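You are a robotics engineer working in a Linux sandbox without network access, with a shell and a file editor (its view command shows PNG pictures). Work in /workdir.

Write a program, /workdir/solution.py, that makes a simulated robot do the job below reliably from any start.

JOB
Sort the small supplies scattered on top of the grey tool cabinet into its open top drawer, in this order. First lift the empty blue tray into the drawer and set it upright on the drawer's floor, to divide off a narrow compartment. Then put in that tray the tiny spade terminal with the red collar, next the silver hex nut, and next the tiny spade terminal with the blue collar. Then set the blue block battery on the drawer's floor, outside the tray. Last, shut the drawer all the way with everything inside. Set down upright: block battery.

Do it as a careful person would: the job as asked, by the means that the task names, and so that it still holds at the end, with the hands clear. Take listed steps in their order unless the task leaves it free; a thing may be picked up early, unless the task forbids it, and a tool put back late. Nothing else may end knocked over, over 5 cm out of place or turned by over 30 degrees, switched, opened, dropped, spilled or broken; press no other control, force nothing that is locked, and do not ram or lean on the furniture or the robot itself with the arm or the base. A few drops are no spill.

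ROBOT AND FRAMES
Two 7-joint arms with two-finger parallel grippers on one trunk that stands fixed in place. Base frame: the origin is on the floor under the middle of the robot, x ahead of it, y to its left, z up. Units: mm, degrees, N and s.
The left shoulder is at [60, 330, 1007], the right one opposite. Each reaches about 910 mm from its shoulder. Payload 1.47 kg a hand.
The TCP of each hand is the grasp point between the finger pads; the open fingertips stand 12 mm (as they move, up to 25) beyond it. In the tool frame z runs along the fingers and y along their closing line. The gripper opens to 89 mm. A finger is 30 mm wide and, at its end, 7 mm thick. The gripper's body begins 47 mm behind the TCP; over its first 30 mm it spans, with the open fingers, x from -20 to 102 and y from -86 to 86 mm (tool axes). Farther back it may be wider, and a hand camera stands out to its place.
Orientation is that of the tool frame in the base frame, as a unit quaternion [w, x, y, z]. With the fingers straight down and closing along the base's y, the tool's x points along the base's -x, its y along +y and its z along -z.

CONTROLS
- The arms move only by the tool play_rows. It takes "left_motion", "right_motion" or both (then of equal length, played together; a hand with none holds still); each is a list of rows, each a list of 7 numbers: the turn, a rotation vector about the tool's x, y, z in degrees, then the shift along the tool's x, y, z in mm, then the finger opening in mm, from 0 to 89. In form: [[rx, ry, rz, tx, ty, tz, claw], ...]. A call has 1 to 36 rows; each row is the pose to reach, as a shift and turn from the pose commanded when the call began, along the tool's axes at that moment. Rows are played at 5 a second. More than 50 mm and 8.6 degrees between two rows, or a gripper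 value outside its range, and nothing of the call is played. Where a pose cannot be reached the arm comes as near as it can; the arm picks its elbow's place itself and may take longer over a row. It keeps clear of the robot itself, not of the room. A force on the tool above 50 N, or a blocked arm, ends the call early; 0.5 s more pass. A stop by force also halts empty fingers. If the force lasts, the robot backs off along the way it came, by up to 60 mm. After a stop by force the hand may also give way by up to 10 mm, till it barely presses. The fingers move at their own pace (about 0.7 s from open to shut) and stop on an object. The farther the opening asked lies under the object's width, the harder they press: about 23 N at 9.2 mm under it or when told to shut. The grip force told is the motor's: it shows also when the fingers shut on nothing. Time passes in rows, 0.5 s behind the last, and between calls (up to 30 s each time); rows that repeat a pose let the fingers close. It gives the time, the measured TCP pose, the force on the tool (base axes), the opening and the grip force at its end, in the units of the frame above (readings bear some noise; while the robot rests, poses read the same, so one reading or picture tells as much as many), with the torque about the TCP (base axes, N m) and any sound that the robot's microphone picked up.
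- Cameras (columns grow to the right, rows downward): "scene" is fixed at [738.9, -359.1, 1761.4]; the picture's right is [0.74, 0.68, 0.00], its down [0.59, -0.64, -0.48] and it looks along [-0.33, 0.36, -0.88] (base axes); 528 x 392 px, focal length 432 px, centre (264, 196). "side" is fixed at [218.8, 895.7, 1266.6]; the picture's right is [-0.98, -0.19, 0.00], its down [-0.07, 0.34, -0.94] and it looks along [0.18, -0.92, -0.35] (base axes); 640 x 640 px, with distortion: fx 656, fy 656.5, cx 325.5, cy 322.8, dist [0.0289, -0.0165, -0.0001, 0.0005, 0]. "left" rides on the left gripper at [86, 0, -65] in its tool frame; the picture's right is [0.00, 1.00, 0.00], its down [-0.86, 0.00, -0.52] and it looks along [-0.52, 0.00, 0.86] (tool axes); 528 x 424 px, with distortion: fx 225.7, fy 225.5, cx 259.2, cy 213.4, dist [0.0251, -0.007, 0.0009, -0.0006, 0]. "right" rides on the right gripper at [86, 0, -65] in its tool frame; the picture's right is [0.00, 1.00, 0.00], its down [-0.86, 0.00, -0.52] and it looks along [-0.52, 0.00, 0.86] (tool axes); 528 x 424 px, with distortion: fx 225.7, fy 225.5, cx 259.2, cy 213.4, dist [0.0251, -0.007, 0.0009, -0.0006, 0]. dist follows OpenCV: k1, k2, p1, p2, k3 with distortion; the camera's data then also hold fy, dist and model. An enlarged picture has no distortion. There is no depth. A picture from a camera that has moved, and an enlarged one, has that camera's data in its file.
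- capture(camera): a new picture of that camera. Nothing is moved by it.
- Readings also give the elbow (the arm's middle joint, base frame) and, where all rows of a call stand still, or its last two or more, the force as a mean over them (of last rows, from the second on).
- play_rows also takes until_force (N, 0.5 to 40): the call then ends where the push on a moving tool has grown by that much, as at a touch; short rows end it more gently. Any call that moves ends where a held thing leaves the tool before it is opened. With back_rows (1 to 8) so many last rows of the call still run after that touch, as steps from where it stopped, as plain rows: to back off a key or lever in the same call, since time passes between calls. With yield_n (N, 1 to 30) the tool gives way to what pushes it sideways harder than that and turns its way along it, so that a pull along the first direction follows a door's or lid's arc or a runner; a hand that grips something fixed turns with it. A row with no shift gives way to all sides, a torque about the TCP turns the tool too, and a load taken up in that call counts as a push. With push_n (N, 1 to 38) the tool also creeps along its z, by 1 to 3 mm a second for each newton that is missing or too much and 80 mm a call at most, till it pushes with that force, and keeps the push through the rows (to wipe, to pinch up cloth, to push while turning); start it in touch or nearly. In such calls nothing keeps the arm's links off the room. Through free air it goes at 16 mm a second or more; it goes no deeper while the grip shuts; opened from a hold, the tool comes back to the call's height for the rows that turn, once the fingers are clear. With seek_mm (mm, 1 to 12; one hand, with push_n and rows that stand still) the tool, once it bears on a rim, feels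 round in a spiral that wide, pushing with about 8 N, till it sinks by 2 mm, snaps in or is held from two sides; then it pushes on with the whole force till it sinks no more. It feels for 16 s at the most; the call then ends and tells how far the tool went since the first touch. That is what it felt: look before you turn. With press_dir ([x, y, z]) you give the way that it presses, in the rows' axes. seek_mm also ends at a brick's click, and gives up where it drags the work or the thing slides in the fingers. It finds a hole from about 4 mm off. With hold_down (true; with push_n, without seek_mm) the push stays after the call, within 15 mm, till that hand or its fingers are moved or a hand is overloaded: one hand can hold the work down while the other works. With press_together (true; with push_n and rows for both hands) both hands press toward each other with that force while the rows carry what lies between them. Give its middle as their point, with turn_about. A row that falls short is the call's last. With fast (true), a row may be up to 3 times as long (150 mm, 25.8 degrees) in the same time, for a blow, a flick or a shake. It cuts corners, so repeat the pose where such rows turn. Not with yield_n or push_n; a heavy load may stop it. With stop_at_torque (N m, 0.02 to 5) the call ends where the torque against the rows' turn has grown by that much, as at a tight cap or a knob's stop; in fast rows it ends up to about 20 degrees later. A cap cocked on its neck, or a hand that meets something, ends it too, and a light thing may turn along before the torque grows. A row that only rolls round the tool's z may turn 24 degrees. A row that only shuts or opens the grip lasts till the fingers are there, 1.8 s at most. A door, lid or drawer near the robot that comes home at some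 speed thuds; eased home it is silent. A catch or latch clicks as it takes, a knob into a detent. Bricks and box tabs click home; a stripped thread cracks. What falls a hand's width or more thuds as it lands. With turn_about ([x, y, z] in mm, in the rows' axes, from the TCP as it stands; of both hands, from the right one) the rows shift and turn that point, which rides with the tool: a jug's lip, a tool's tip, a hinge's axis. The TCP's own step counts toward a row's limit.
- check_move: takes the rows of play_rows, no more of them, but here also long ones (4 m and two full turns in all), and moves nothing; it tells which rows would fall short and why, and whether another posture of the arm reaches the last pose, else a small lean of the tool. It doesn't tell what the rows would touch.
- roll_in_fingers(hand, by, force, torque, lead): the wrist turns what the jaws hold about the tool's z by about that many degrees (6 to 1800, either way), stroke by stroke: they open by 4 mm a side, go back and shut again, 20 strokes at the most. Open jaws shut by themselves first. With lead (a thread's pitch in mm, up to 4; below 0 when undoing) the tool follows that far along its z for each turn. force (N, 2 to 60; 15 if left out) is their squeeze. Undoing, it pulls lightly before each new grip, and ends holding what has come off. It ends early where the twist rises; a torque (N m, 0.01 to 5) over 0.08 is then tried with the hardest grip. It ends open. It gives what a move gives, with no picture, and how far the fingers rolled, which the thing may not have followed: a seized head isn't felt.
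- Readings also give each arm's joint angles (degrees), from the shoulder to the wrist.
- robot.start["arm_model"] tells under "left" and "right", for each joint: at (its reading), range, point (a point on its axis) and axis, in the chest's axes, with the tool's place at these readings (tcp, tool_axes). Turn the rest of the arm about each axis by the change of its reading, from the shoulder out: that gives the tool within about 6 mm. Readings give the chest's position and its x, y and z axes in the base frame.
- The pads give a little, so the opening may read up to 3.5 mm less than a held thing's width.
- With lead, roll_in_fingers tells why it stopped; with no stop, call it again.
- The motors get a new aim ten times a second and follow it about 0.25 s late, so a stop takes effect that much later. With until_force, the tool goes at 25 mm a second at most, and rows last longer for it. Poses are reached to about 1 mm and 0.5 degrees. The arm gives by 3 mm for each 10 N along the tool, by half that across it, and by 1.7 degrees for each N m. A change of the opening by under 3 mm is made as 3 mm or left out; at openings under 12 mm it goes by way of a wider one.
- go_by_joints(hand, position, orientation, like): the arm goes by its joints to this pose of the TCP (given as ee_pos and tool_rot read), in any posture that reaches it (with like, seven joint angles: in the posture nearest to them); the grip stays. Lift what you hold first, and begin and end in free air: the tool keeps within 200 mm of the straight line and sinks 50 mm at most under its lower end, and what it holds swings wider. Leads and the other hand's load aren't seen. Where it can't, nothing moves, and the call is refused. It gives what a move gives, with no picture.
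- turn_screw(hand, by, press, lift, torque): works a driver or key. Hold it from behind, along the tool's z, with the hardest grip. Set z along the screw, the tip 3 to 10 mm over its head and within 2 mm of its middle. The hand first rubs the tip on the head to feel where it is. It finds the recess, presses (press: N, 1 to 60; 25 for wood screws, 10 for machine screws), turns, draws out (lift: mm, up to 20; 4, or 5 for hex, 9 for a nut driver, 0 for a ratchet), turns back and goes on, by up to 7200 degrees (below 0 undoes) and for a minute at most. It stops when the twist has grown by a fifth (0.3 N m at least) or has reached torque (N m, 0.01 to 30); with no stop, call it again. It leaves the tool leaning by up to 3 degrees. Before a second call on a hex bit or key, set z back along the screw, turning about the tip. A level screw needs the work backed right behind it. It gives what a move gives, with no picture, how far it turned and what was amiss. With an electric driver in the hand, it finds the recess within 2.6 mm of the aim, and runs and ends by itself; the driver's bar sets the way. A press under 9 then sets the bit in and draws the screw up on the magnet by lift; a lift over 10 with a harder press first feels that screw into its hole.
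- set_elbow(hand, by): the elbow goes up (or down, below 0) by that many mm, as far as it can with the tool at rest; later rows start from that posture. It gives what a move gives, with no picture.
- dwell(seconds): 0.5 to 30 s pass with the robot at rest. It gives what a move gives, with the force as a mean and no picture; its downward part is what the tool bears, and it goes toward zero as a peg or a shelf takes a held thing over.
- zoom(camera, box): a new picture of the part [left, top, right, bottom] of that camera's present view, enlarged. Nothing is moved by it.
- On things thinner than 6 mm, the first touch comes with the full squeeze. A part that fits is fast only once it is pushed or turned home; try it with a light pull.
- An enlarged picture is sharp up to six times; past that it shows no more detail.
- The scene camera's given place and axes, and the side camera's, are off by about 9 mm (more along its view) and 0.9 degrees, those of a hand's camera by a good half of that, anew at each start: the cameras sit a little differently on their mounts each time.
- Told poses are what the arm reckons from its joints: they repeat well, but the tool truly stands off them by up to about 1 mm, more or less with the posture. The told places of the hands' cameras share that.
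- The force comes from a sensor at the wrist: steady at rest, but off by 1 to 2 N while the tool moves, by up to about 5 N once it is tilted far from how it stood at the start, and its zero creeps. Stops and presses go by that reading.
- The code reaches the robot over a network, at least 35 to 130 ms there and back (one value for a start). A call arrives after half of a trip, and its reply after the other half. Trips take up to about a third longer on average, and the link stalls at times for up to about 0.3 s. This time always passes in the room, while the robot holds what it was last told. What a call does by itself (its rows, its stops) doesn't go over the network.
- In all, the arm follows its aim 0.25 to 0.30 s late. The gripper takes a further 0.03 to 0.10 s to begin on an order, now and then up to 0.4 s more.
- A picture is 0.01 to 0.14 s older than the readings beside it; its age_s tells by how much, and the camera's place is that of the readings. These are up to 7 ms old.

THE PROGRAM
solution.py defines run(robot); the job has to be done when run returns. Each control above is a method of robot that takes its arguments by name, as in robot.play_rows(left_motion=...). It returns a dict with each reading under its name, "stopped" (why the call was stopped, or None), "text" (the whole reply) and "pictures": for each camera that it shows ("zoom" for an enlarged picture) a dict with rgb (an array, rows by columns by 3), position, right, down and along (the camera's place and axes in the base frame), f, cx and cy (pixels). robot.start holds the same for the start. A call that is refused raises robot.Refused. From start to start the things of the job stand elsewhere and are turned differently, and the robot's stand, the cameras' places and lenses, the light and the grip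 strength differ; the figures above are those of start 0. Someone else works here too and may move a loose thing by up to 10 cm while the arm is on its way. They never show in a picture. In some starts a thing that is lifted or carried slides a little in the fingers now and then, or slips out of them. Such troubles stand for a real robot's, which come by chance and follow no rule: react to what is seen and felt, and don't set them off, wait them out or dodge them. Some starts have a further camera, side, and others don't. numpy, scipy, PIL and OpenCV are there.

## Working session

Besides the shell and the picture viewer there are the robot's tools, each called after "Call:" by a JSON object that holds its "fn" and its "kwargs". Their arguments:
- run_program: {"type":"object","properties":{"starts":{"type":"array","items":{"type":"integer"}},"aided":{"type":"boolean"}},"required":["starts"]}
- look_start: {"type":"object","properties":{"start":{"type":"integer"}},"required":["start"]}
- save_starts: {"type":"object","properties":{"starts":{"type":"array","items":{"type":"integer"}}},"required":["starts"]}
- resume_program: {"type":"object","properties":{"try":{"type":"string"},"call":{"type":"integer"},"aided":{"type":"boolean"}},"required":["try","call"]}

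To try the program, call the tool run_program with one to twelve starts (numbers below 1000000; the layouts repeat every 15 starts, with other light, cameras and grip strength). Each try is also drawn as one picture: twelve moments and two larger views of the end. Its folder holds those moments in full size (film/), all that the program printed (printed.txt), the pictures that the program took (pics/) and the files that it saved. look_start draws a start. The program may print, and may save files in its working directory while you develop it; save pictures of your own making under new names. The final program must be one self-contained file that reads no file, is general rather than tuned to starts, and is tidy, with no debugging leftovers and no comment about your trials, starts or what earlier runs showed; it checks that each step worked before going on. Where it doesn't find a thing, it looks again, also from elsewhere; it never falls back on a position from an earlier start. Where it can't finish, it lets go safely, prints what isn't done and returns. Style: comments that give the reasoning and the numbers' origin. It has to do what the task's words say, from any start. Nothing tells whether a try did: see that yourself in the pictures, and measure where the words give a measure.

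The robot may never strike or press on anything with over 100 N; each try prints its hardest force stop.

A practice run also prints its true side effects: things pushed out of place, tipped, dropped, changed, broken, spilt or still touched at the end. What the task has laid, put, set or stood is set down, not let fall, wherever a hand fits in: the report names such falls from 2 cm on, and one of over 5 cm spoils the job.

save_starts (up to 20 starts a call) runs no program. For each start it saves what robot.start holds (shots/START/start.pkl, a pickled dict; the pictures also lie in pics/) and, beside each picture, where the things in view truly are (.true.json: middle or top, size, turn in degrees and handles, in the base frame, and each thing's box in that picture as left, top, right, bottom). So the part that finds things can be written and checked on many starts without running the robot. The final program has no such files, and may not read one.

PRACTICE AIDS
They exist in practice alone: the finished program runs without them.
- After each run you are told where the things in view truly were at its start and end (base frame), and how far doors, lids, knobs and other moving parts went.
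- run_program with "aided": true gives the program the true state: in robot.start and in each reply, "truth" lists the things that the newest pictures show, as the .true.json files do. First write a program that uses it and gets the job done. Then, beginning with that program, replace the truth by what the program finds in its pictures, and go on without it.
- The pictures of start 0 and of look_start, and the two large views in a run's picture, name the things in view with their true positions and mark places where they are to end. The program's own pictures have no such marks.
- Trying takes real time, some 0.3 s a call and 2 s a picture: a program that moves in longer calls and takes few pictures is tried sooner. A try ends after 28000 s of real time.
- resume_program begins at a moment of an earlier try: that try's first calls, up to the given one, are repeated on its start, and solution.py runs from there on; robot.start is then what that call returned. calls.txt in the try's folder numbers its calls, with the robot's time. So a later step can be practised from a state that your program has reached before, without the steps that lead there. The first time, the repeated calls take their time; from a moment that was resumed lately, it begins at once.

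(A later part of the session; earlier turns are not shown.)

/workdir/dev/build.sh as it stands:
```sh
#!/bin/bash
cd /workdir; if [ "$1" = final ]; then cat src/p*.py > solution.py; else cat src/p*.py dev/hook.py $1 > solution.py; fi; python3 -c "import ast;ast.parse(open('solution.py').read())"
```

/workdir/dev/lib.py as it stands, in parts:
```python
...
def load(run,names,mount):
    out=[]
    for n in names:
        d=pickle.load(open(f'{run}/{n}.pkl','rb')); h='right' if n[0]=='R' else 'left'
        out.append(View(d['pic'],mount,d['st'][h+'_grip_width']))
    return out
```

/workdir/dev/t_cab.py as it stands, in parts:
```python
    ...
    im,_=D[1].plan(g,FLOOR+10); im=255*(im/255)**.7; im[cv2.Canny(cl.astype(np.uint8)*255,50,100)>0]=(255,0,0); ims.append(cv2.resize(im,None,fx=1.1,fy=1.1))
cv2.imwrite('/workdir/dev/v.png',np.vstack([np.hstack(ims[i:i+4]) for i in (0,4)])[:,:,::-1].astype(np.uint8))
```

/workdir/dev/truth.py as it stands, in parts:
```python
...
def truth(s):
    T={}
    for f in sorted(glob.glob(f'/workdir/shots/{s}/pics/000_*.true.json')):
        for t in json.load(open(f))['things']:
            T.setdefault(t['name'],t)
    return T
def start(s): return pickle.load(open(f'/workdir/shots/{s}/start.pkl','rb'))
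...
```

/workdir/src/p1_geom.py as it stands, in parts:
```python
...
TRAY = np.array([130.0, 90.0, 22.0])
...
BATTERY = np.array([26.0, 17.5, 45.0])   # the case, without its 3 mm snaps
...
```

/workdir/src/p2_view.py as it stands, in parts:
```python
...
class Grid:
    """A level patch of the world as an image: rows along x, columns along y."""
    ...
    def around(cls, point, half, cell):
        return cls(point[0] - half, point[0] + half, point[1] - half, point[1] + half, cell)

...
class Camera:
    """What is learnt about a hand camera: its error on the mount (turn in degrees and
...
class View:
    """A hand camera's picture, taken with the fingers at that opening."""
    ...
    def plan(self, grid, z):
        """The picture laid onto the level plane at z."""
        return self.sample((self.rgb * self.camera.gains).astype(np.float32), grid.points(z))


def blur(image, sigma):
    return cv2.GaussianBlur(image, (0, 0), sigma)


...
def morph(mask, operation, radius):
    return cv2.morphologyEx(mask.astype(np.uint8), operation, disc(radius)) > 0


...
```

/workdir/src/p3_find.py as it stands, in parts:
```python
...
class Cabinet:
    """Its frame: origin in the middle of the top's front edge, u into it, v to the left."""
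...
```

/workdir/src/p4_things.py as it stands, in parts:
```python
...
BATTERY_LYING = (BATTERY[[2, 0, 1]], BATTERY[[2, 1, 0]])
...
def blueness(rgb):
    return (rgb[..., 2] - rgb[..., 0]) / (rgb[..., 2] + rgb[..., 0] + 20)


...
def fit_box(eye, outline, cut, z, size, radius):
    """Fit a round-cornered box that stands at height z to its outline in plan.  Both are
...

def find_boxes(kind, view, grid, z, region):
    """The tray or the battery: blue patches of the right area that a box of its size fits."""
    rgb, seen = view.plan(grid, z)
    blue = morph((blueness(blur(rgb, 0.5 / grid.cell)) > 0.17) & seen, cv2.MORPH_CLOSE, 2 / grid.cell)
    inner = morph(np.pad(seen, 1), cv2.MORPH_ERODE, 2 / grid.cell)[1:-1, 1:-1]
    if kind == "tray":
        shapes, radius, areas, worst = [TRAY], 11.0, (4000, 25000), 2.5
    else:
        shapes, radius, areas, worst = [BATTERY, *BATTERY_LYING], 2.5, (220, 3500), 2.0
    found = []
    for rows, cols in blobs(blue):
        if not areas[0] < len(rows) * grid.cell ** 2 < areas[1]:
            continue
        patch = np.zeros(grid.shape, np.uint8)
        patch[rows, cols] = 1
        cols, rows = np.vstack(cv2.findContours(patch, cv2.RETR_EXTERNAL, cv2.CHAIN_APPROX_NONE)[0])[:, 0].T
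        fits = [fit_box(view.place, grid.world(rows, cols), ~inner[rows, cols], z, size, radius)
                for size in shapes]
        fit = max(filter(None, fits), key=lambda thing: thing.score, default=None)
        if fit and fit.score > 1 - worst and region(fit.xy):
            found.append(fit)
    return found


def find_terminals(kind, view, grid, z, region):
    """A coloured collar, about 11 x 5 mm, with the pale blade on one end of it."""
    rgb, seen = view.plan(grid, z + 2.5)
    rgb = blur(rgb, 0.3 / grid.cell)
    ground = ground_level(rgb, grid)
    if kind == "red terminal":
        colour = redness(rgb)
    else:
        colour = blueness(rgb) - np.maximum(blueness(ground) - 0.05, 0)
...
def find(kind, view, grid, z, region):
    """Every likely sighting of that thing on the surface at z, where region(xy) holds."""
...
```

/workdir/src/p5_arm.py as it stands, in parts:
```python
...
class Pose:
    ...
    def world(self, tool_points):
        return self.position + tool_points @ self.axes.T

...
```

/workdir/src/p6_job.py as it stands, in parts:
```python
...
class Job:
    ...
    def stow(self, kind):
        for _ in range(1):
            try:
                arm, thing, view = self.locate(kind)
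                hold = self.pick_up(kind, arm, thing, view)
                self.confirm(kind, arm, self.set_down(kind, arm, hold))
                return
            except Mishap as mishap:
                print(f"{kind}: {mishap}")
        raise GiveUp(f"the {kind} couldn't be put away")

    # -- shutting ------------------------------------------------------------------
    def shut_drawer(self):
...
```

```bash
cd /workdir && cat dev/lib.py dev/mm.py dev/truth.py; cat > dev/pv.py <<'EOF'
# usage: pv.py run_dir cols size idx...  -> dev/v.png montage of logged views
import sys,pickle,cv2,numpy as np
d=pickle.load(open(sys.argv[1]+'/pics.pkl','rb')); cols=int(sys.argv[2]); size=int(sys.argv[3])
ims=[]
for i in sys.argv[4:]:
    p=d['pics'][int(i)][0]; im=cv2.imdecode(p['rgb'],1)[...,::-1].copy()
    im=cv2.resize(im,(size,int(size*424/528))); cv2.putText(im,i,(4,16),0,0.55,(0,255,255),1); ims.append(im)
while len(ims)%cols: ims.append(np.zeros_like(ims[0]))
cv2.imwrite('/workdir/dev/v.png',np.vstack([np.hstack(ims[k:k+cols]) for k in range(0,len(ims),cols)]))
EOF
python3 dev/pv.py runs/006_start0 3 480 39 40 34 28 26 32
```

```text
import sys,glob,pickle,time
sys.path.insert(0,'/workdir/dev')
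from truth import truth
exec(''.join(open(f).read() for f in sorted(glob.glob('/workdir/src/p*.py'))))
def load(run,names,mount):
    out=[]
    for n in names:
        d=pickle.load(open(f'{run}/{n}.pkl','rb')); h='right' if n[0]=='R' else 'left'
        out.append(View(d['pic'],mount,d['st'][h+'_grip_width']))
    return out
import sys,cv2,numpy as np,pickle
# usage: mm.py out cols size files...
out,cols,size=sys.argv[1],int(sys.argv[2]),int(sys.argv[3])
ims=[]
for f in sys.argv[4:]:
    im=pickle.load(open(f,'rb'))['pic']['rgb'][:,:,::-1].copy() if f.endswith('.pkl') else cv2.imread(f)
    s=size/im.shape[1]; im=cv2.resize(im,None,fx=s,fy=s,interpolation=cv2.INTER_AREA if s<1 else cv2.INTER_CUBIC)[:,:size]
    cv2.putText(im,'/'.join(f.split('/')[-3:]).replace('runs/','').replace('pics/','')[:-4],(4,14),0,0.45,(0,255,255),1); ims.append(im)
rows=[]
for i in range(0,len(ims),cols):
    r=ims[i:i+cols]; H=max(x.shape[0] for x in r)
    row=np.zeros((H,size*cols,3),np.uint8)
    for k,x in enumerate(r): row[:x.shape[0],k*size:k*size+x.shape[1]]=x
    rows.append(row)
cv2.imwrite(out,np.vstack(rows))
import json,glob,pickle
def truth(s):
    T={}
    for f in sorted(glob.glob(f'/workdir/shots/{s}/pics/000_*.true.json')):
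        for t in json.load(open(f))['things']:
            T.setdefault(t['name'],t)
    return T
def start(s): return pickle.load(open(f'/workdir/shots/{s}/start.pkl','rb'))
if __name__=='__main__':
    for s in range(20):
        st=start(s)
        print('==',s,list(st['pictures']),st['left_ee_pos'],st['right_ee_pos'],st['left_tool_rot'],st['right_tool_rot'],st['chest position'],st['pictures']['scene']['position'])
        for n,t in truth(s).items():
            print('  ',n,{k:v for k,v in t.items() if k not in('name','box','moves','tilt')})
```

View /workdir/dev/v.png

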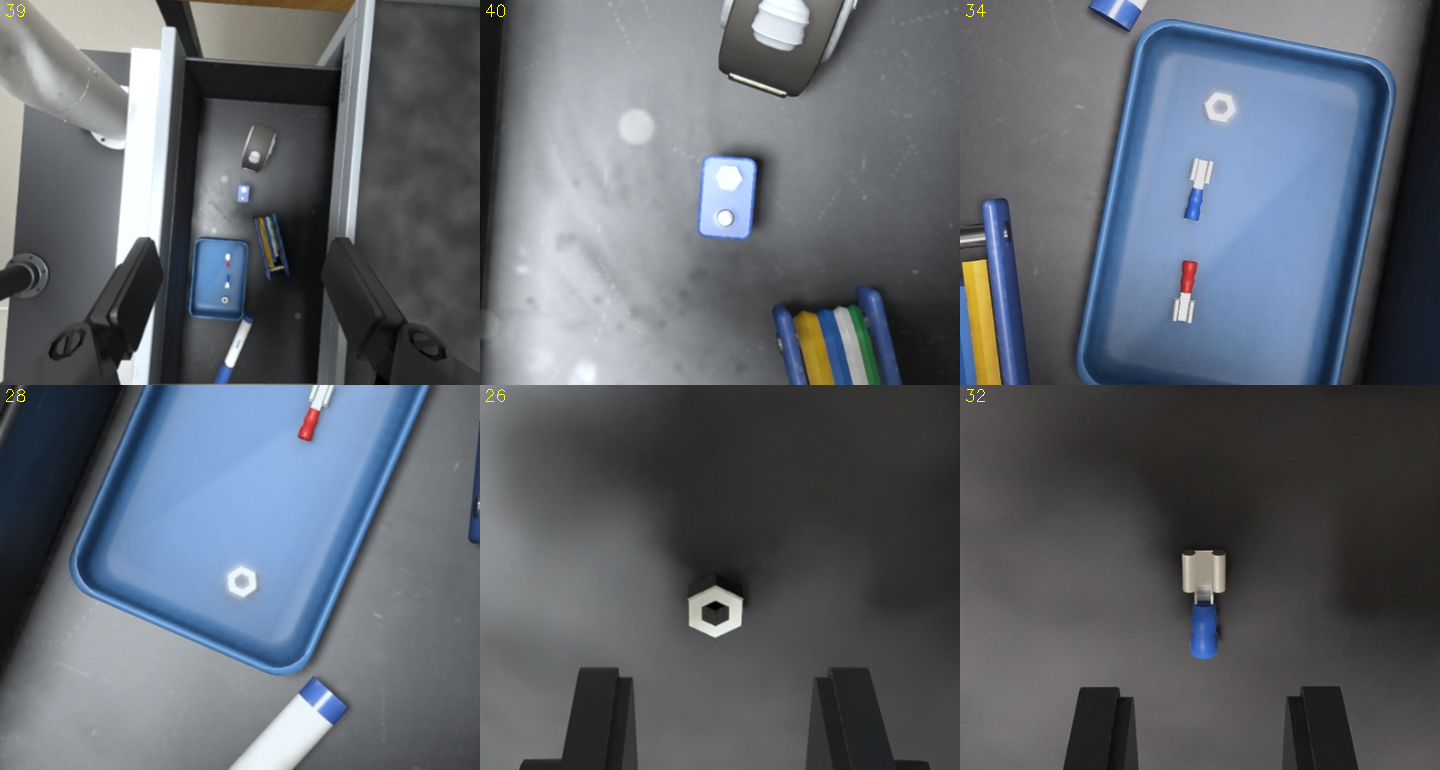

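```bash
cd /workdir && cat >> dev/lib.py <<'EOF'
def run_views(run):
    d=pickle.load(open(run+'/pics.pkl','rb')); out=[]
    for p,c,o in d['pics']:
        p=dict(p); p['rgb']=cv2.imdecode(p['rgb'],1); out.append(View(p,Camera(**c),o))
    cab=None
    if d['cab']: cab=Cabinet(d['cab']['origin'],d['cab']['yaw']); cab.panel=d['cab']['panel']
    return out,cab,d['clutter']
EOF
cat > dev/t1.py <<'EOF'
exec(open('/workdir/dev/lib.py').read())
V,cab,cl=run_views('runs/006_start0')
v=V[40]; xy=np.array([316.3,198.2]); grid=Grid.around(xy,70,0.5)
rgb,seen=v.plan(grid,799); b=blueness(blur(rgb,1))
print(v.camera.gains, rgb[140,140],rgb[140,125], b[140,110:170:3].round(2), b[105:175:3,140].round(2))
print(find('battery',v,grid,799,lambda x:True))
cv2.imwrite('dev/v.png',np.hstack([rgb[...,::-1],np.dstack([(b>0.17)*255]*3)]))
EOF
python3 dev/t1.py
```

```text
[1.02403796 0.97638589 1.00071216] [200.71144 214.78773 254.18088] [207.47969 207.81001 221.8532 ] [ 0.19  0.15  0.1   0.03  0.02  0.04  0.1   0.12  0.12  0.12  0.11  0.08
  0.01  0.   -0.    0.    0.01  0.07  0.11  0.25] [0.02 0.02 0.02 0.02 0.02 0.02 0.04 0.23 0.1  0.09 0.1  0.11 0.11 0.12
 0.13 0.13 0.14 0.14 0.15 0.18 0.28 0.03 0.01 0.01]
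[][ WARN:0@0.629] global loadsave.cpp:1063 imwrite_ Unsupported depth image for selected encoder is fallbacked to CV_8U.
```

View /workdir/dev/v.png

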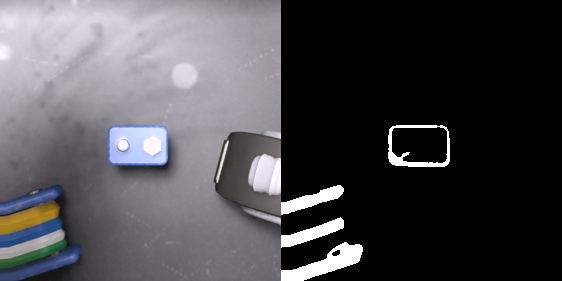

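```bash
cd /workdir && python3 - <<'EOF'
import re
p='src/p4_things.py'; s=open(p).read()
old=s[s.index('def find_boxes'):s.index('def find_terminals')]
new='''def find_boxes(kind, view, grid, z, region):
    """The tray or the battery: blue patches of the right area that a box of its size fits."""
    rgb, seen = view.plan(grid, z)
    colour = blueness(blur(rgb, 0.5 / grid.cell))
    inner = morph(np.pad(seen, 1), cv2.MORPH_ERODE, 2 / grid.cell)[1:-1, 1:-1]
    if kind == "tray":
        shapes, radius, areas, worst = [TRAY], 11.0, (4000, 25000), 2.5
    else:
        shapes, radius, areas, worst = [BATTERY, *BATTERY_LYING], 2.5, (220, 3500), 2.0
    found = []
    for threshold in (0.17, 0.08):      # glare can wash most of the colour out of a level face
        blue = morph((colour > threshold) & seen, cv2.MORPH_CLOSE, 2 / grid.cell).astype(np.uint8)
        for contour in cv2.findContours(blue, cv2.RETR_EXTERNAL, cv2.CHAIN_APPROX_NONE)[0]:
            if not areas[0] < cv2.contourArea(contour) * grid.cell ** 2 < areas[1]:
                continue
            cols, rows = contour[:, 0].T
            fits = [fit_box(view.place, grid.world(rows, cols), ~inner[rows, cols], z, size, radius)
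                    for size in shapes]
            fit = max(filter(None, fits), key=lambda thing: thing.score, default=None)
            if fit and fit.score > 1 - worst and region(fit.xy):
                found.append(fit)
    return found


'''
s=s.replace(old,new); open(p,'w').write(s)
p='src/p6_job.py'; s=open(p).read()
s=s.replace('''        for _ in range(1):
            try:''','''        for _ in range(3):
            try:''').replace('''                print(f"{kind}: {mishap}")
''','''                print(f"{kind}: {mishap}")
                arm = self.busy
                if "no longer" not in str(mishap): raise
''')
open(p,'w').write(s)
EOF
python3 dev/t1.py 2>/dev/null | tail -1; dev/build.sh
```

```text
[Thing(xy=array([317.74914258, 196.97578003]), z=799, yaw=np.float64(88.9099912383463), score=np.float64(0.7846736389485685), size=array([26. , 17.5, 45. ])), Thing(xy=array([317.78029934, 197.00315977]), z=799, yaw=np.float64(88.93338497648787), score=np.float64(0.7305850775487812), size=array([26. , 17.5, 45. ]))]
```

Call:
{"fn": "run_program", "kwargs": {"starts": [15,16,17,18,19,20]}}

```text
start 15: the program ran to its end; ended at 110 s after 58 calls; force stops 0; side effects: none; picture: runs/007_start15/film.png
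truly, at the start (base frame, mm): small parts tray middle [645.0, -172.0, 971.0], turned -86.0 degrees; top tool cabinet drawer inside top [431.0, 60.0, 799.0], turned -90.0 degrees; red spade terminal middle [691.0, -38.0, 962.0], turned -138.0 degrees; hex nut middle [541.0, -165.0, 962.0], turned -175.0 degrees; blue spade terminal middle [566.0, 22.0, 962.0], turned -131.0 degrees; block battery middle [446.0, -210.0, 984.0], turned 25.0 degrees; top tool cabinet drawer middle [331.0, 60.0, 841.0], slid to 200.0 (shut 0.0, open 375.0); kitchen scale tare button middle [626.0, 75.0, 979.0], slid to -0.0 (shut 0.0, open 2.0); hex key set middle [370.0, 115.0, 813.0], turned -72.0 degrees; kitchen scale middle [710.0, 133.0, 969.0], turned -88.0 degrees; tape measure middle [334.0, 273.0, 832.0], turned -105.0 degrees; marker pen middle [321.0, -73.0, 808.0], turned -109.0 degrees
truly, at the end (base frame, mm): small parts tray middle [287.0, 52.0, 810.0], turned 90.0 degrees; top tool cabinet drawer inside top [431.0, 60.0, 799.0], turned -90.0 degrees; red spade terminal middle [693.0, -37.0, 962.0], turned -147.0 degrees; hex nut middle [541.0, -165.0, 962.0], turned -175.0 degrees; blue spade terminal middle [566.0, 22.0, 962.0], turned -131.0 degrees; block battery middle [446.0, -210.0, 984.0], turned 25.0 degrees; top tool cabinet drawer middle [331.0, 60.0, 841.0], slid to 200.0 (shut 0.0, open 375.0); sponge middle [800.0, -87.0, 976.0]; kitchen scale tare button middle [626.0, 75.0, 979.0], slid to -0.0 (shut 0.0, open 2.0); kitchen scale middle [710.0, 133.0, 969.0], turned -88.0 degrees; second tool cabinet drawer middle [531.0, 60.0, 694.0], slid to 0.0 (shut 0.0, open 375.0); alcohol bottle cap middle [600.0, 560.0, 968.0], turned -110.0 degrees;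 hex key set middle [370.0, 115.0, 813.0], turned -72.0 degrees; marker pen middle [321.0, -73.0, 808.0], turned -109.0 degrees
truly, parts that move: top tool cabinet drawer slides from 0 (shut) to 375 (open) mm: 200 at the start, 200 to 200 on the way, 200 at the end; kitchen scale tare button slides from 0 (shut) to 2 (open) mm: -0 at the start, -0 to -0 on the way, -0 at the end; second tool cabinet drawer slides from 0 (shut) to 375 (open) mm: 0 at the start, 0 to 0 on the way, 0 at the end; third tool cabinet drawer slides from 0 (shut) to 375 (open) mm: 0 at the start, 0 to 0 on the way, 0 at the end
red terminal: stopped in row 4 (right hand): the held thing left the tool; the commanded pose is now the measured one
Not done: stopped in row 4 (right hand): the held thing left the tool; the commanded pose is now the measured one

start 16: the program ran to its end; ended at 205 s after 107 calls; force stops 0; side effects: none; picture: runs/007_start16/film.png
truly, at the start (base frame, mm): small parts tray middle [618.0, 32.0, 971.0], turned -98.0 degrees; top tool cabinet drawer inside top [431.0, 60.0, 799.0], turned -90.0 degrees; red spade terminal middle [462.0, -7.0, 962.0], turned 81.0 degrees; hex nut middle [505.0, -49.0, 962.0], turned -5.0 degrees; blue spade terminal middle [539.0, -14.0, 962.0], turned -109.0 degrees; block battery middle [449.0, 148.0, 984.0], turned -143.0 degrees; top tool cabinet drawer middle [331.0, 60.0, 841.0], slid to 200.0 (shut 0.0, open 375.0)
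truly, at the end (base frame, mm): small parts tray middle [283.0, 60.0, 810.0], turned 90.0 degrees; top tool cabinet drawer inside top [431.0, 60.0, 799.0], turned -90.0 degrees; red spade terminal middle [296.0, 18.0, 805.0], turned 90.0 degrees; hex nut middle [296.0, 65.0, 805.0], turned 60.0 degrees; blue spade terminal middle [285.0, 93.0, 805.0], turned -8.0 degrees; block battery middle [449.0, 148.0, 984.0], turned -143.0 degrees; top tool cabinet drawer middle [331.0, 60.0, 841.0], slid to 200.0 (shut 0.0, open 375.0); hex key set middle [370.0, 115.0, 813.0], turned -72.0 degrees; tape measure middle [334.0, 273.0, 832.0], turned -105.0 degrees; marker pen middle [321.0, -73.0, 808.0], turned -109.0 degrees; flat screwdriver middle [533.0, -53.0, 814.0], turned -70.0 degrees; second tool cabinet drawer middle [531.0, 60.0, 694.0], slid to 0.0 (shut 0.0, open 375.0); kitchen scale tare button middle [626.0, 231.0, 979.0], slid to -0.0 (shut 0.0, open 2.0); alcohol bottle cap middle [600.0, 560.0, 968.0], turned -110.0 degrees; third tool cabinet drawer middle [531.0, 60.0, 547.0], slid to 0.0 (shut 0.0, open 375.0); kitchen scale middle [710.0, 289.0, 969.0], turned -88.0 degrees
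truly, parts that move: top tool cabinet drawer slides from 0 (shut) to 375 (open) mm: 200 at the start, 200 to 200 on the way, 200 at the end; kitchen scale tare button slides from 0 (shut) to 2 (open) mm: -0 at the start, -0 to -0 on the way, -0 at the end; second tool cabinet drawer slides from 0 (shut) to 375 (open) mm: 0 at the start, 0 to 0 on the way, 0 at the end; third tool cabinet drawer slides from 0 (shut) to 375 (open) mm: 0 at the start, 0 to 0 on the way, 0 at the end
blue terminal: stopped in row 31 (right hand): the held thing left the tool; the commanded pose is now the measured one
Not done: stopped in row 31 (right hand): the held thing left the tool; the commanded pose is now the measured one

start 17: the program ran to its end; ended at 87 s after 44 calls; force stops 0; side effects: none; picture: runs/007_start17/film.png
truly, at the start (base frame, mm): small parts tray middle [603.0, 150.0, 971.0], turned -2.0 degrees; top tool cabinet drawer inside top [431.0, 60.0, 799.0], turned -90.0 degrees; red spade terminal middle [501.0, 142.0, 962.0], turned 45.0 degrees; hex nut middle [553.0, 16.0, 962.0], turned 140.0 degrees; blue spade terminal middle [461.0, -87.0, 962.0], turned -80.0 degrees; block battery middle [502.0, -201.0, 984.0], turned 42.0 degrees; top tool cabinet drawer middle [331.0, 60.0, 841.0], slid to 200.0 (shut 0.0, open 375.0); kitchen scale tare button middle [626.0, 256.0, 979.0], slid to -0.0 (shut 0.0, open 2.0); tape measure middle [334.0, 273.0, 832.0], turned -105.0 degrees; hex key set middle [370.0, 115.0, 813.0], turned -72.0 degrees; marker pen middle [321.0, -73.0, 808.0], turned -109.0 degrees
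truly, at the end (base frame, mm): small parts tray middle [285.0, 48.0, 810.0], turned 90.0 degrees; top tool cabinet drawer inside top [431.0, 60.0, 799.0], turned -90.0 degrees; red spade terminal middle [501.0, 142.0, 962.0], turned 45.0 degrees; hex nut middle [553.0, 16.0, 962.0], turned 140.0 degrees; blue spade terminal middle [461.0, -87.0, 962.0], turned -80.0 degrees; block battery middle [502.0, -201.0, 984.0], turned 42.0 degrees; top tool cabinet drawer middle [331.0, 60.0, 841.0], slid to 200.0 (shut 0.0, open 375.0); marker pen middle [321.0, -73.0, 808.0], turned -109.0 degrees; hex key set middle [370.0, 115.0, 813.0], turned -72.0 degrees; tape measure middle [334.0, 273.0, 832.0], turned -105.0 degrees; kitchen scale tare button middle [626.0, 256.0, 979.0], slid to -0.0 (shut 0.0, open 2.0); second tool cabinet drawer middle [531.0, 60.0, 694.0], slid to 0.0 (shut 0.0, open 375.0)
truly, parts that move: top tool cabinet drawer slides from 0 (shut) to 375 (open) mm: 200 at the start, 200 to 200 on the way, 200 at the end; kitchen scale tare button slides from 0 (shut) to 2 (open) mm: -0 at the start, -0 to -0 on the way, -0 at the end; second tool cabinet drawer slides from 0 (shut) to 375 (open) mm: 0 at the start, 0 to 0 on the way, 0 at the end; third tool cabinet drawer slides from 0 (shut) to 375 (open) mm: 0 at the start, 0 to 0 on the way, 0 at the end
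tray: the tray isn't seen where it was put
Not done: the tray isn't seen where it was put

start 18: the program ran to its end; ended at 92 s after 45 calls; force stops 0; side effects: none; picture: runs/007_start18/film.png
truly, at the start (base frame, mm): small parts tray middle [637.0, -48.0, 971.0], turned 13.0 degrees; top tool cabinet drawer inside top [431.0, 60.0, 799.0], turned -90.0 degrees; red spade terminal middle [511.0, 45.0, 962.0], turned -27.0 degrees; hex nut middle [527.0, 155.0, 962.0], turned 27.0 degrees; blue spade terminal middle [595.0, -146.0, 962.0], turned 2.0 degrees; block battery middle [468.0, 18.0, 984.0], turned -16.0 degrees; top tool cabinet drawer middle [331.0, 60.0, 841.0], slid to 200.0 (shut 0.0, open 375.0); kitchen scale tare button middle [626.0, 121.0, 979.0], slid to -0.0 (shut 0.0, open 2.0); tape measure middle [334.0, 273.0, 832.0], turned -105.0 degrees; hex key set middle [370.0, 115.0, 813.0], turned -72.0 degrees; kitchen scale middle [710.0, 179.0, 969.0], turned -88.0 degrees
truly, at the end (base frame, mm): small parts tray middle [283.0, 46.0, 810.0], turned 90.0 degrees; top tool cabinet drawer inside top [431.0, 60.0, 799.0], turned -90.0 degrees; red spade terminal middle [511.0, 45.0, 962.0], turned -27.0 degrees; hex nut middle [527.0, 155.0, 962.0], turned 27.0 degrees; blue spade terminal middle [595.0, -146.0, 962.0], turned 2.0 degrees; block battery middle [468.0, 18.0, 984.0], turned -16.0 degrees; top tool cabinet drawer middle [331.0, 60.0, 841.0], slid to 200.0 (shut 0.0, open 375.0); marker pen middle [321.0, -73.0, 808.0], turned -109.0 degrees; hex key set middle [370.0, 115.0, 813.0], turned -72.0 degrees; flat screwdriver middle [533.0, -53.0, 814.0], turned -70.0 degrees; kitchen scale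 tare button middle [626.0, 121.0, 979.0], slid to -0.0 (shut 0.0, open 2.0); tape measure middle [334.0, 273.0, 832.0], turned -105.0 degrees; alcohol bottle cap middle [600.0, 560.0, 968.0], turned -110.0 degrees; second tool cabinet drawer middle [531.0, 60.0, 694.0], slid to 0.0 (shut 0.0, open 375.0); kitchen scale middle [710.0, 179.0, 969.0], turned -88.0 degrees
truly, parts that move: top tool cabinet drawer slides from 0 (shut) to 375 (open) mm: 200 at the start, 200 to 200 on the way, 200 at the end; kitchen scale tare button slides from 0 (shut) to 2 (open) mm: -0 at the start, -0 to -0 on the way, -0 at the end; second tool cabinet drawer slides from 0 (shut) to 375 (open) mm: 0 at the start, 0 to 0 on the way, 0 at the end; third tool cabinet drawer slides from 0 (shut) to 375 (open) mm: 0 at the start, 0 to 0 on the way, 0 at the end
tray: the tray isn't seen where it was put
Not done: the tray isn't seen where it was put

start 19: the program ran to its end; ended at 59 s after 32 calls; force stops 0; side effects: parts tray was dragged, not carried; picture: runs/007_start19/film.png
truly, at the start (base frame, mm): small parts tray middle [587.0, 6.0, 971.0], turned 9.0 degrees; top tool cabinet drawer inside top [431.0, 10.0, 799.0], turned -90.0 degrees; red spade terminal middle [515.0, 289.0, 962.0], turned 17.0 degrees; hex nut middle [456.0, -9.0, 962.0], turned -123.0 degrees; blue spade terminal middle [569.0, -99.0, 962.0], turned 10.0 degrees; block battery middle [699.0, -106.0, 984.0], turned 41.0 degrees; top tool cabinet drawer middle [331.0, 10.0, 841.0], slid to 200.0 (shut 0.0, open 375.0); kitchen scale tare button middle [578.0, 152.0, 979.0], slid to -0.0 (shut 0.0, open 2.0); marker pen middle [321.0, -123.0, 808.0], turned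 -109.0 degrees
truly, at the end (base frame, mm): small parts tray middle [616.0, 50.0, 971.0], turned 10.0 degrees; top tool cabinet drawer inside top [431.0, 10.0, 799.0], turned -90.0 degrees; red spade terminal middle [515.0, 289.0, 962.0], turned 17.0 degrees; hex nut middle [456.0, -9.0, 962.0], turned -123.0 degrees; blue spade terminal middle [569.0, -99.0, 962.0], turned 10.0 degrees; block battery middle [699.0, -106.0, 984.0], turned 41.0 degrees; top tool cabinet drawer middle [331.0, 10.0, 841.0], slid to 200.0 (shut 0.0, open 375.0); kitchen scale tare button middle [578.0, 152.0, 979.0], slid to -0.0 (shut 0.0, open 2.0); kitchen scale middle [662.0, 210.0, 969.0], turned -88.0 degrees; sponge middle [752.0, -10.0, 976.0]; hex key set middle [370.0, 65.0, 813.0], turned -72.0 degrees; second tool cabinet drawer middle [531.0, 10.0, 694.0], slid to 0.0 (shut 0.0, open 375.0); tape measure middle [334.0, 223.0, 832.0], turned -105.0 degrees; marker pen middle [321.0, -123.0, 808.0], turned -109.0 degrees
truly, parts that move: top tool cabinet drawer slides from 0 (shut) to 375 (open) mm: 200 at the start, 200 to 200 on the way, 200 at the end; kitchen scale tare button slides from 0 (shut) to 2 (open) mm: -0 at the start, -0 to -0 on the way, -0 at the end; second tool cabinet drawer slides from 0 (shut) to 375 (open) mm: 0 at the start, 0 to 0 on the way, 0 at the end; third tool cabinet drawer slides from 0 (shut) to 375 (open) mm: 0 at the start, 0 to 0 on the way, 0 at the end
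tray: the tray isn't in the fingers
Not done: the tray isn't in the fingers

start 20: the program ran to its end; ended at 101 s after 47 calls; force stops 0; side effects: none; picture: runs/007_start20/film.png
truly, at the start (base frame, mm): small parts tray middle [635.0, -85.0, 971.0], turned 73.0 degrees; top tool cabinet drawer inside top [431.0, 60.0, 799.0], turned -90.0 degrees; red spade terminal middle [500.0, 148.0, 962.0], turned -100.0 degrees; hex nut middle [603.0, -194.0, 962.0], turned -29.0 degrees; blue spade terminal middle [528.0, -56.0, 962.0], turned 109.0 degrees; block battery middle [471.0, -185.0, 984.0], turned 48.0 degrees; top tool cabinet drawer middle [331.0, 60.0, 841.0], slid to 200.0 (shut 0.0, open 375.0); kitchen scale tare button middle [626.0, 43.0, 979.0], slid to -0.0 (shut 0.0, open 2.0); hex key set middle [370.0, 115.0, 813.0], turned -72.0 degrees; kitchen scale middle [710.0, 101.0, 969.0], turned -88.0 degrees; tape measure middle [334.0, 273.0, 832.0], turned -105.0 degrees; marker pen middle [321.0, -73.0, 808.0], turned -109.0 degrees; flat screwdriver middle [533.0, -53.0, 814.0], turned -70.0 degrees
truly, at the end (base frame, mm): small parts tray middle [286.0, 55.0, 810.0], turned -90.0 degrees; top tool cabinet drawer inside top [431.0, 60.0, 799.0], turned -90.0 degrees; red spade terminal middle [500.0, 148.0, 962.0], turned -100.0 degrees; hex nut middle [603.0, -194.0, 962.0], turned -29.0 degrees; blue spade terminal middle [528.0, -56.0, 962.0], turned 109.0 degrees; block battery middle [471.0, -185.0, 984.0], turned 48.0 degrees; top tool cabinet drawer middle [331.0, 60.0, 841.0], slid to 200.0 (shut 0.0, open 375.0); kitchen scale tare button middle [626.0, 43.0, 979.0], slid to -0.0 (shut 0.0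, open 2.0); marker pen middle [321.0, -73.0, 808.0], turned -109.0 degrees; flat screwdriver middle [533.0, -53.0, 814.0], turned -70.0 degrees
truly, parts that move: top tool cabinet drawer slides from 0 (shut) to 375 (open) mm: 200 at the start, 200 to 200 on the way, 200 at the end; kitchen scale tare button slides from 0 (shut) to 2 (open) mm: -0 at the start, -0 to -0 on the way, -0 at the end; second tool cabinet drawer slides from 0 (shut) to 375 (open) mm: 0 at the start, 0 to 0 on the way, 0 at the end; third tool cabinet drawer slides from 0 (shut) to 375 (open) mm: 0 at the start, 0 to 0 on the way, 0 at the end
red terminal: stopped in row 11 (right hand): the arm was blocked (forearm on something outside); the commanded pose is now the measured one
Not done: stopped in row 11 (right hand): the arm was blocked (forearm on something outside); the commanded pose is now the measured one
```

```bash
cd /workdir && for s in 15 16 19 20; do echo == $s; grep -v '^  view' runs/007_start$s/log.txt | tail -14 | cut -c1-230; done; for s in 17 18; do echo == $s; tail -6 runs/007_start$s/log.txt | cut -c1-200; done
```

```text
== 15
47 t95.9 r 11  [658.4, -16.5, 1075.6] F [0.0, 0.4, 0.1] w 88.7 0.0 q4 59 q7 79 ey -213 
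  > sight [red terminal right view17 Thing(691.3,-38.9 z960 yaw43 s0.92) 15] -> Thing(691.1,-38.6 z960 yaw42 s0.99) 0.1s
  > locate [red terminal] -> [right Thing(691.1,-38.6 z960 yaw42 s0.99) view17] 0.7s
  > plan_grasp [red terminal right Thing(691.1,-38.6 z960 yaw42 s0.99) view17] -> Grasp(Pose(691.9,-38.9,987.3 y32 p8 r0) o25 c4.8) 0.1s
50 t99.6 r 14  [672.2, -48.1, 1055.9] F [0.0, 0.3, 1.0] w 25.1 0.1 q4 50 q7 -1 ey -260 
51 t101.5 r 7 uf4.0 [687.0, -42.8, 1025.8] F [0.3, 0.0, 0.9] w 25.1 0.1 q4 48 q7 -1 ey -254 
  > sight [red terminal right view19 Thing(691.1,-38.6 z960 yaw42 s0.99) 8] -> Thing(691.4,-39.3 z960 yaw42 s0.99) 0.0s
54 t103.7 r 7 uf4.0 [691.9, -39.8, 992.1] F [0.1, -0.1, 0.6] w 25.1 0.1 q4 53 q7 -1 ey -258 
55 t105.6 r 6 uf2.5 [692.4, -39.2, 987.4] F [-0.1, 0.1, 0.5] w 25.1 0.1 q4 54 q7 -1 ey -259 TOUCH
56 t106.8 r 3  [692.5, -39.1, 987.4] F [0.1, 0.2, 0.3] w 25.7 0.1 q4 54 q7 -1 ey -259 
57 t108.6 r 3  [692.3, -38.8, 990.7] F [-0.1, -0.1, 4.6] w 0.0 18.2 q4 54 q7 -1 ey -259 
58 t109.9 r 6  [689.0, -41.3, 1011.7] F [-0.2, 0.3, -0.1] w 0.0 17.2 q4 49 q7 -1 ey -254 stopped in row 4 (right hand): the held thing left the tool; the commanded pose is now the measured one
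  ! pick_up [red terminal] Mishap('stopped in row 4 (right hand): the held thing left the tool; the commanded pose is now the measured one')
END min elbow y -374.0 cab (array([410.5,  62.6]), np.float64(0.034810758230638186), np.float64(-184.0)) [array([ 0.6,  0. ,  0.1,  2.6,  0.1, -0.8]), array([-0.2, -0.5,  0.1, -4.6,  0.2,  3.5])]
== 16
100 t188.3 r 8 uf4.0 [540.9, -15.2, 989.9] F [-0.1, 0.0, -0.1] w 20.4 0.0 q4 87 q7 -49 ey -195 
101 t189.9 r 6 uf2.5 [540.8, -15.5, 985.1] F [-0.8, -0.3, 0.8] w 20.4 0.1 q4 88 q7 -49 ey -195 TOUCH
102 t191.1 r 3  [541.0, -15.6, 985.1] F [-0.6, 0.1, 0.0] w 20.4 0.0 q4 88 q7 -49 ey -195 
103 t192.6 r 3  [541.0, -15.7, 985.1] F [-0.3, 0.0, -0.1] w 7.6 27.5 q4 88 q7 -49 ey -195 
104 t194.4 r 6  [540.7, -15.5, 1025.9] F [-0.2, 0.2, -0.1] w 7.6 28.1 q4 82 q7 -48 ey -200 
  > check_hold [blue terminal right Hold([ 0.1  0.  25.1])] -> None 0.0s
  > pick_up [blue terminal right Thing(540.6,-15.3 z960 yaw71 s0.95) view29] -> Hold([ 0.1  0.  25.1]) 0.2s
  > plan_spot [blue terminal right Hold([ 0.1  0.  25.1])] -> [Pose(298.8,94.5,827.9 y90 p0 r0) Thing(298.8,94.5 z802 yaw90 s0.00) 17] 0.2s
105 t196.0 r 4  [540.7, -15.3, 1055.4] F [0.0, 0.1, -0.3] w 7.6 28.4 q4 76 q7 -48 ey -202 
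106 t198.8 r 11  [298.0, 94.1, 1053.8] F [0.2, -0.1, -0.3] w 7.6 27.6 q4 101 q7 -30 ey -277 
  > check_hold [blue terminal right Hold([ 0.1  0.  25.1])] -> None 0.0s
107 t205.4 r 36 uf4.0 [298.8, 94.8, 903.0] F [-0.2, 0.4, -0.3] w 0.0 22.7 q4 119 q7 -33 ey -241 stopped in row 31 (right hand): the held thing left the tool; the commanded pose is now the measured one
  ! set_down [blue terminal] Mishap('stopped in row 31 (right hand): the held thing left the tool; the commanded pose is now the measured one')
END min elbow y -371.9 cab (array([410.1,  62.1]), np.float64(-0.004265171091079128), np.float64(-185.0)) [array([ 0. , -0.4,  0.4, -1.3, -0.5,  3.8]), array([ 0.2,  0. , -0.3, -4.1,  1.2, -1. ])]
== 19
  > sightings [tray [view3 view4 view5 view0 view1] 960.0 f] -> [Thing(588.5,3.8 z960 yaw10 s0.11 h22)] 0.4s
22 t46.7 l 10  [589.5, 44.6, 1075.6] F [-0.1, -1.0, 1.0] w 88.9 0.0 q4 84 q7 -92 ey 219 
  > sight [tray left view9 Thing(588.5,3.8 z960 yaw10 s0.11 h22) 15] -> Thing(587.2,8.0 z960 yaw9 s0.82 h22) 0.1s
  > locate [tray] -> [left Thing(587.2,8.0 z960 yaw9 s0.82 h22) view9] 0.5s
  > plan_grasp [tray left Thing(587.2,8.0 z960 yaw9 s0.82 h22) view9] -> Grasp(Pose(580.1,50.9,991.3 y9 p0 r0) o22 c0.4) 0.1s
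25 t51.4 l 19  [580.3, 51.8, 1055.1] F [0.0, 0.0, -0.2] w 21.6 0.2 q4 69 q7 16 ey 146 
26 t52.8 l 4 uf4.0 [579.5, 49.8, 1036.2] F [0.2, 0.2, 0.1] w 21.6 0.0 q4 73 q7 15 ey 142 
  > sight [tray left view11 Thing(587.2,8.0 z960 yaw9 s0.82 h22) 8] -> Thing(586.3,6.5 z960 yaw9 s0.45 h22) 0.1s
29 t55.4 l 9 uf4.0 [579.6, 50.7, 991.2] F [-0.1, -0.1, 0.2] w 21.6 0.1 q4 80 q7 12 ey 129 
30 t56.8 l 3  [579.8, 51.7, 991.4] F [0.0, 0.1, -0.1] w 0.0 23.2 q4 80 q7 13 ey 129 
31 t58.5 l 6  [580.5, 50.6, 1036.9] F [0.2, 0.1, -0.2] w 0.0 22.7 q4 72 q7 15 ey 143 
  ! check_hold [tray] Mishap("the tray isn't in the fingers")
  ! pick_up [tray] Mishap("the tray isn't in the fingers")
END min elbow y -395.9 cab (array([410.1,  14.1]), np.float64(0.09862553185668231), np.float64(-184.0)) [array([-0.5,  0.3, -0. , -5. , -5.3, -3.2]), array([-0.3, -0.1,  0.3,  3.8,  1.9, 10.2])]
== 20
38 t82.5 r 36 uf4.0 [329.4, 54.3, 878.9] F [0.2, 0.0, 0.0] w 2.8 24.8 q4 125 q7 144 ey -259 
39 t84.8 r 8 uf4.0 [328.8, 54.2, 839.8] F [0.0, -0.3, -0.5] w 2.8 24.7 q4 127 q7 144 ey -242 
40 t87.0 r 9 uf4.0 [329.3, 54.6, 830.1] F [0.5, 0.0, 0.3] w 2.8 24.9 q4 127 q7 144 ey -237 TOUCH
41 t88.5 r 3  [329.0, 54.6, 830.1] F [0.0, -0.1, 0.2] w 14.0 0.0 q4 127 q7 143 ey -237 
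42 t90.4 r 6  [329.2, 54.3, 865.0] F [-0.1, -0.4, -0.3] w 14.0 0.0 q4 126 q7 144 ey -253 
43 t93.1 r 10  [330.0, 54.0, 1054.8] F [-0.1, -0.4, -0.1] w 14.0 0.0 q4 105 q7 145 ey -295 
  > set_down [tray right Hold([ 0.1 43.5 30.9])] -> Thing(286.0,54.2 z799 yaw-90 s0.00 h22) 0.9s
44 t95.8 r 10  [291.1, 90.5, 1060.4] F [0.5, -0.5, 0.1] w 88.8 0.0 q4 79 q7 135 ey -196 
  > sight [tray right view15 Thing(286.0,54.2 z799 yaw-90 s0.00 h22) 15] -> Thing(285.7,55.3 z799 yaw90 s0.83 h22) 0.1s
  > confirm [tray right Thing(286.0,54.2 z799 yaw-90 s0.00 h22)] -> None 0.1s
  > sightings [red terminal [view3 view4 view5 view0 view1] 960.0 f] -> [Thing(500.0,148.0 z960 yaw80 s0.86)] 0.6s
47 t100.8 r 15  [377.0, -148.6, 1207.6] F [-0.2, -0.6, 0.4] w 88.8 0.1 q4 100 q7 58 ey -389 stopped in row 11 (right hand): the arm was blocked (forearm on something outside); the commanded pose is now the measured one the right f
  ! locate [red terminal] Mishap('stopped in row 11 (right hand): the arm was blocked (forearm on something outside); the commanded pose is now the measured one')
END min elbow y -389.0 cab (array([410. ,  64.3]), np.float64(0.039490951403522434), np.float64(-184.0)) [array([-0.1,  0.1, -0.7, -2.2, -1.5, -0.4]), array([-0.1, -0. , -0.2, -1.3, -3.8, -9.4])]
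== 17
42 t86.4 l 9  [298.9, 9.8, 1060.4] F [-0.4, -0.2, 0.1] w 88.8 0.1 q4 101 q7 102 ey 158 
  view 15 (424, 528) f226 [ 312.   49. 1160.]
  view 16 (425, 528) f579 [ 312.   49. 1160.]
  > sight [tray left view15 Thing(285.2,49.4 z799 yaw90 s0.00 h22) 15] -> None 0.1s
  ! confirm [tray] Mishap("the tray isn't seen where it was put")
END min elbow y -337.0 cab (array([411.3,  64.2]), np.float64(-0.07219003725317157), np.float64(-184.0)) [array([-0.1, -0.2,  0.4,  2.3, -0.6, -1.3]), array([ 0.1, -0.1,  0.2,  1.5,  4.2, -4.4])]
== 18
43 t91.9 r 10  [329.1, 9.4, 1059.8] F [0.2, 0.2, 0.4] w 88.9 0.0 q4 124 q7 -91 ey -346 
  view 15 (424, 528) f226 [ 312.   46. 1159.]
  view 16 (425, 528) f556 [ 312.   46. 1159.]
  > sight [tray right view15 Thing(282.4,46.0 z799 yaw90 s0.00 h22) 15] -> None 0.1s
  ! confirm [tray] Mishap("the tray isn't seen where it was put")
END min elbow y -346.0 cab (array([410.5,  60.9]), np.float64(-0.045028590644962466), np.float64(-184.0)) [array([ 0.5, -0.2, -0.4, -1.8, -1.4,  9.2]), array([-0.1,  0.1,  0.1,  5.5, -2. , -8. ])]
```

```bash
cd /workdir && python3 dev/pv.py runs/007_start17 2 400 15 16 && cp dev/v.png dev/a.png && python3 dev/pv.py runs/007_start18 2 400 15 16 && cp dev/v.png dev/b.png && python3 dev/pv.py runs/007_start19 4 400 9 11 12 13 && python3 -c "
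import cv2,numpy as np
a,b,c=[cv2.imread('/workdir/dev/%s.png'%n) for n in 'abv']
cv2.imwrite('/workdir/dev/v.png',np.vstack([np.hstack([a,b]),c]))"; grep -n 'blocked' runs/007_start20/log.txt | head -1; cat runs/007_start19/calls.txt | tail -12 | cut -c1-200; cat runs/007_start19/printed.txt; head -22 runs/007_start19/log.txt | cut -c1-120
```

```text
60:47 t100.8 r 15  [377.0, -148.6, 1207.6] F [-0.2, -0.6, 0.4] w 88.8 0.1 q4 100 q7 58 ey -389 stopped in row 11 (right hand): the arm was blocked (forearm on something outside); the commanded pose is now the measured one the right forearm leant on something, up to 68 N hardest press of base, trunk or arm so far: 68 N stops so far: 1
21 43.2 s capture
22 46.7 s play_rows
23 46.8 s capture
24 46.8 s zoom
25 51.4 s play_rows
26 52.8 s play_rows
27 52.8 s capture
28 52.9 s zoom
29 55.4 s play_rows
30 56.8 s play_rows
31 58.5 s play_rows
32 58.6 s capture
tray: the tray isn't in the fingers
Not done: the tray isn't in the fingers
1 t4.6 l 20  [393.9, 329.6, 1290.8] F [-0.2, 0.0, 0.1] w 88.9 0.1 q4 72 q7 -34 ey 339 
2 t6.6 l 7  [423.6, 394.1, 1297.8] F [-0.2, 0.0, 0.1] w 88.9 0.0 q4 62 q7 1 ey 339 
3 t10.9 r 18  [540.5, -180.9, 1139.2] F [-0.4, 0.4, 0.4] w 88.9 0.0 q4 93 q7 -91 ey -321 
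  view 0 (424, 528) f226 [ 540. -140. 1239.]
5 t14.3 r 14  [659.4, -120.0, 1141.0] F [-0.5, 0.8, 0.1] w 88.9 0.0 q4 89 q7 21 ey -260 
  view 1 (424, 528) f226 [ 700. -119. 1240.]
7 t17.4 r 12  [559.8, -82.0, 1107.6] F [-0.2, 0.1, -0.3] w 88.9 0.0 q4 74 q7 77 ey -216 
  view 2 (424, 528) f226 [ 600. -140. 1188.]
9 t20.4 r 12  [426.5, -290.3, 1297.9] F [0.1, 0.3, -0.2] w 88.9 0.1 q4 62 q7 5 ey -346 
10 t24.8 l 19  [540.1, 280.1, 1139.9] F [-0.1, -0.6, 0.9] w 88.9 0.0 q4 90 q7 -100 ey 336 
  view 3 (424, 528) f226 [ 541.  240. 1240.]
12 t28.3 l 14  [659.2, 219.6, 1140.2] F [0.3, 0.5, 0.3] w 88.9 0.0 q4 97 q7 15 ey 314 
  view 4 (424, 528) f226 [ 700.  221. 1240.]
14 t31.3 l 12  [559.8, 181.8, 1107.8] F [0.3, 0.7, -0.1] w 88.9 0.1 q4 88 q7 78 ey 297 
  view 5 (424, 528) f226 [ 600.  240. 1190.]
16 t39.4 l 23  [321.9, 219.8, 1061.4] F [0.0, -0.8, 0.8] w 88.9 0.2 q4 144 q7 -55 ey 559 
  view 6 (424, 528) f226 [ 323.  180. 1162.]
18 t41.3 l 6  [320.4, 54.4, 1059.7] F [-0.2, -0.8, 0.9] w 88.9 0.1 q4 142 q7 -44 ey 501 
  view 7 (424, 528) f226 [ 321.   15. 1160.]
20 t43.1 l 6  [322.5, -111.3, 1060.6] F [-0.2, -0.8, 0.9] w 88.9 0.1 q4 124 q7 -43 ey 360 
  view 8 (424, 528) f226 [ 323. -150. 1161.]
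  > sightings [tray [view3 view4 view5 view0 view1] 960.0 f] -> [Thing(588.5,3.8 z960 yaw10 s0.11 h22)] 0.4s
```

View /workdir/dev/v.png

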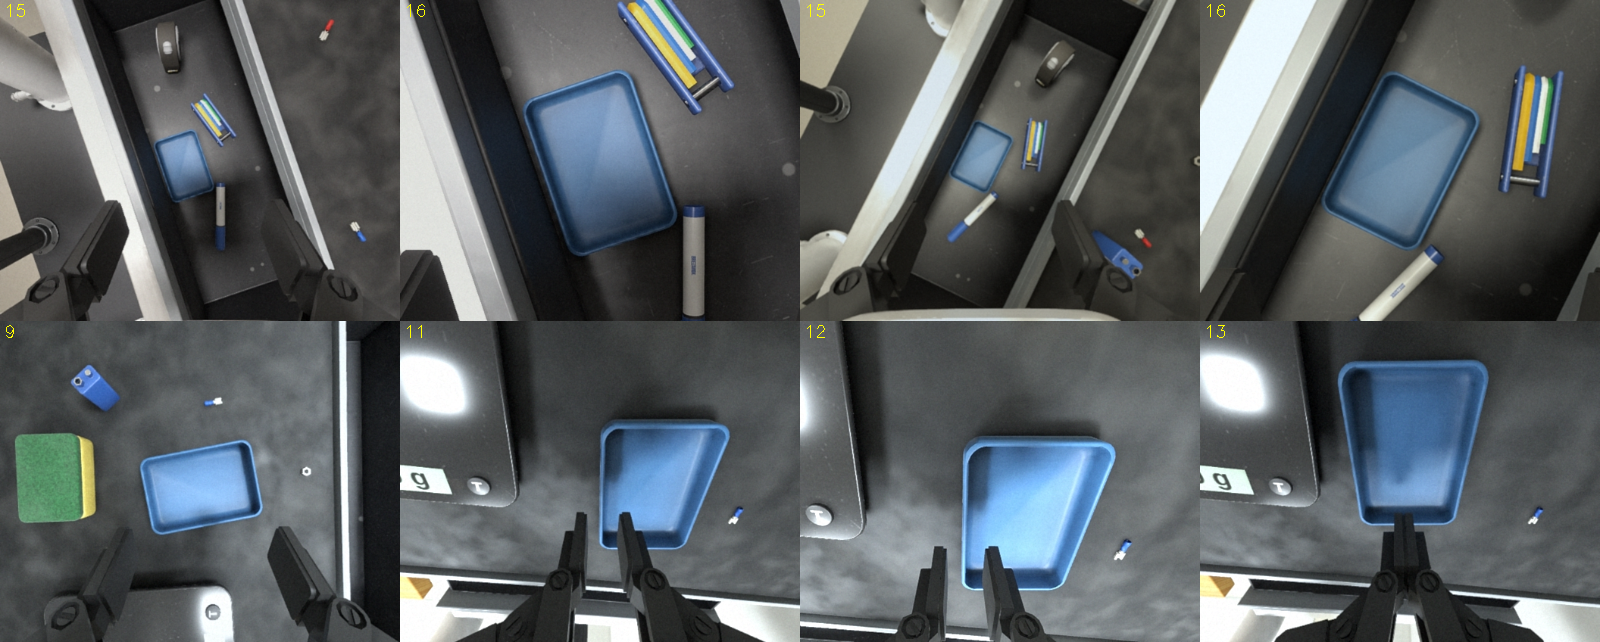

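```bash
cd /workdir && python3 - <<'EOF'
exec(open('dev/lib.py').read())
from truth import start
st=start(0); m=st['arm_model']['right']
for k,v in m.items(): print(k,np.round(v,3).tolist())
print()
for s in range(15):
    T=truth(s); out=[]
    for n in ('small parts tray','red spade terminal','hex nut','blue spade terminal','block battery'):
        p=np.array(T[n]['middle'][:2]); dl=np.linalg.norm(p-[60,330]); dr=np.linalg.norm(p-[60,-330])
        out.append('%s(%d,%d) L%d R%d'%(n.split()[0][:3],*p,dl,dr))
    print(s,' | '.join(out))
EOF
tail -3 runs/007_start20/calls.txt
```

```text
at [45.74, -19.59, -4.41, 78.41, -1.77, 121.13, -139.36]
range [[-175.0, 175.0], [-116.0, 118.0], [-175.0, 175.0], [-3.0, 181.0], [-175.0, 175.0], [-95.0, 178.0], [-175.0, 175.0]]
point [[60.0, -330.0, 0.0], [60.0, -330.0, 0.0], [-8.6, -400.4, 276.0], [28.7, -367.9, 293.6], [222.3, -204.6, 536.9], [222.3, -204.6, 536.9], [279.9, -155.1, 439.9]]
axis [[0.0, 0.0, 1.0], [-0.716, 0.698, 0.0], [-0.234, -0.24, 0.942], [-0.663, 0.748, 0.026], [0.649, 0.558, 0.517], [-0.652, 0.759, -0.001], [0.0, -0.001, -1.0]]
45 95.9 s capture
46 96.1 s zoom
47 100.8 s play_rowsTraceback (most recent call last):
  File "<stdin>", line 4, in <module>
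    return _wrapfunc(a, 'round', decimals=decimals, out=out)
    return _wrapit(obj, method, *args, **kwds)
    result = getattr(arr, method)(*args, **kwds)
numpy._core._exceptions._UFuncOutputCastingError: Cannot cast ufunc 'multiply' output from dtype('float64') to dtype('bool') with casting rule 'same_kind'
```

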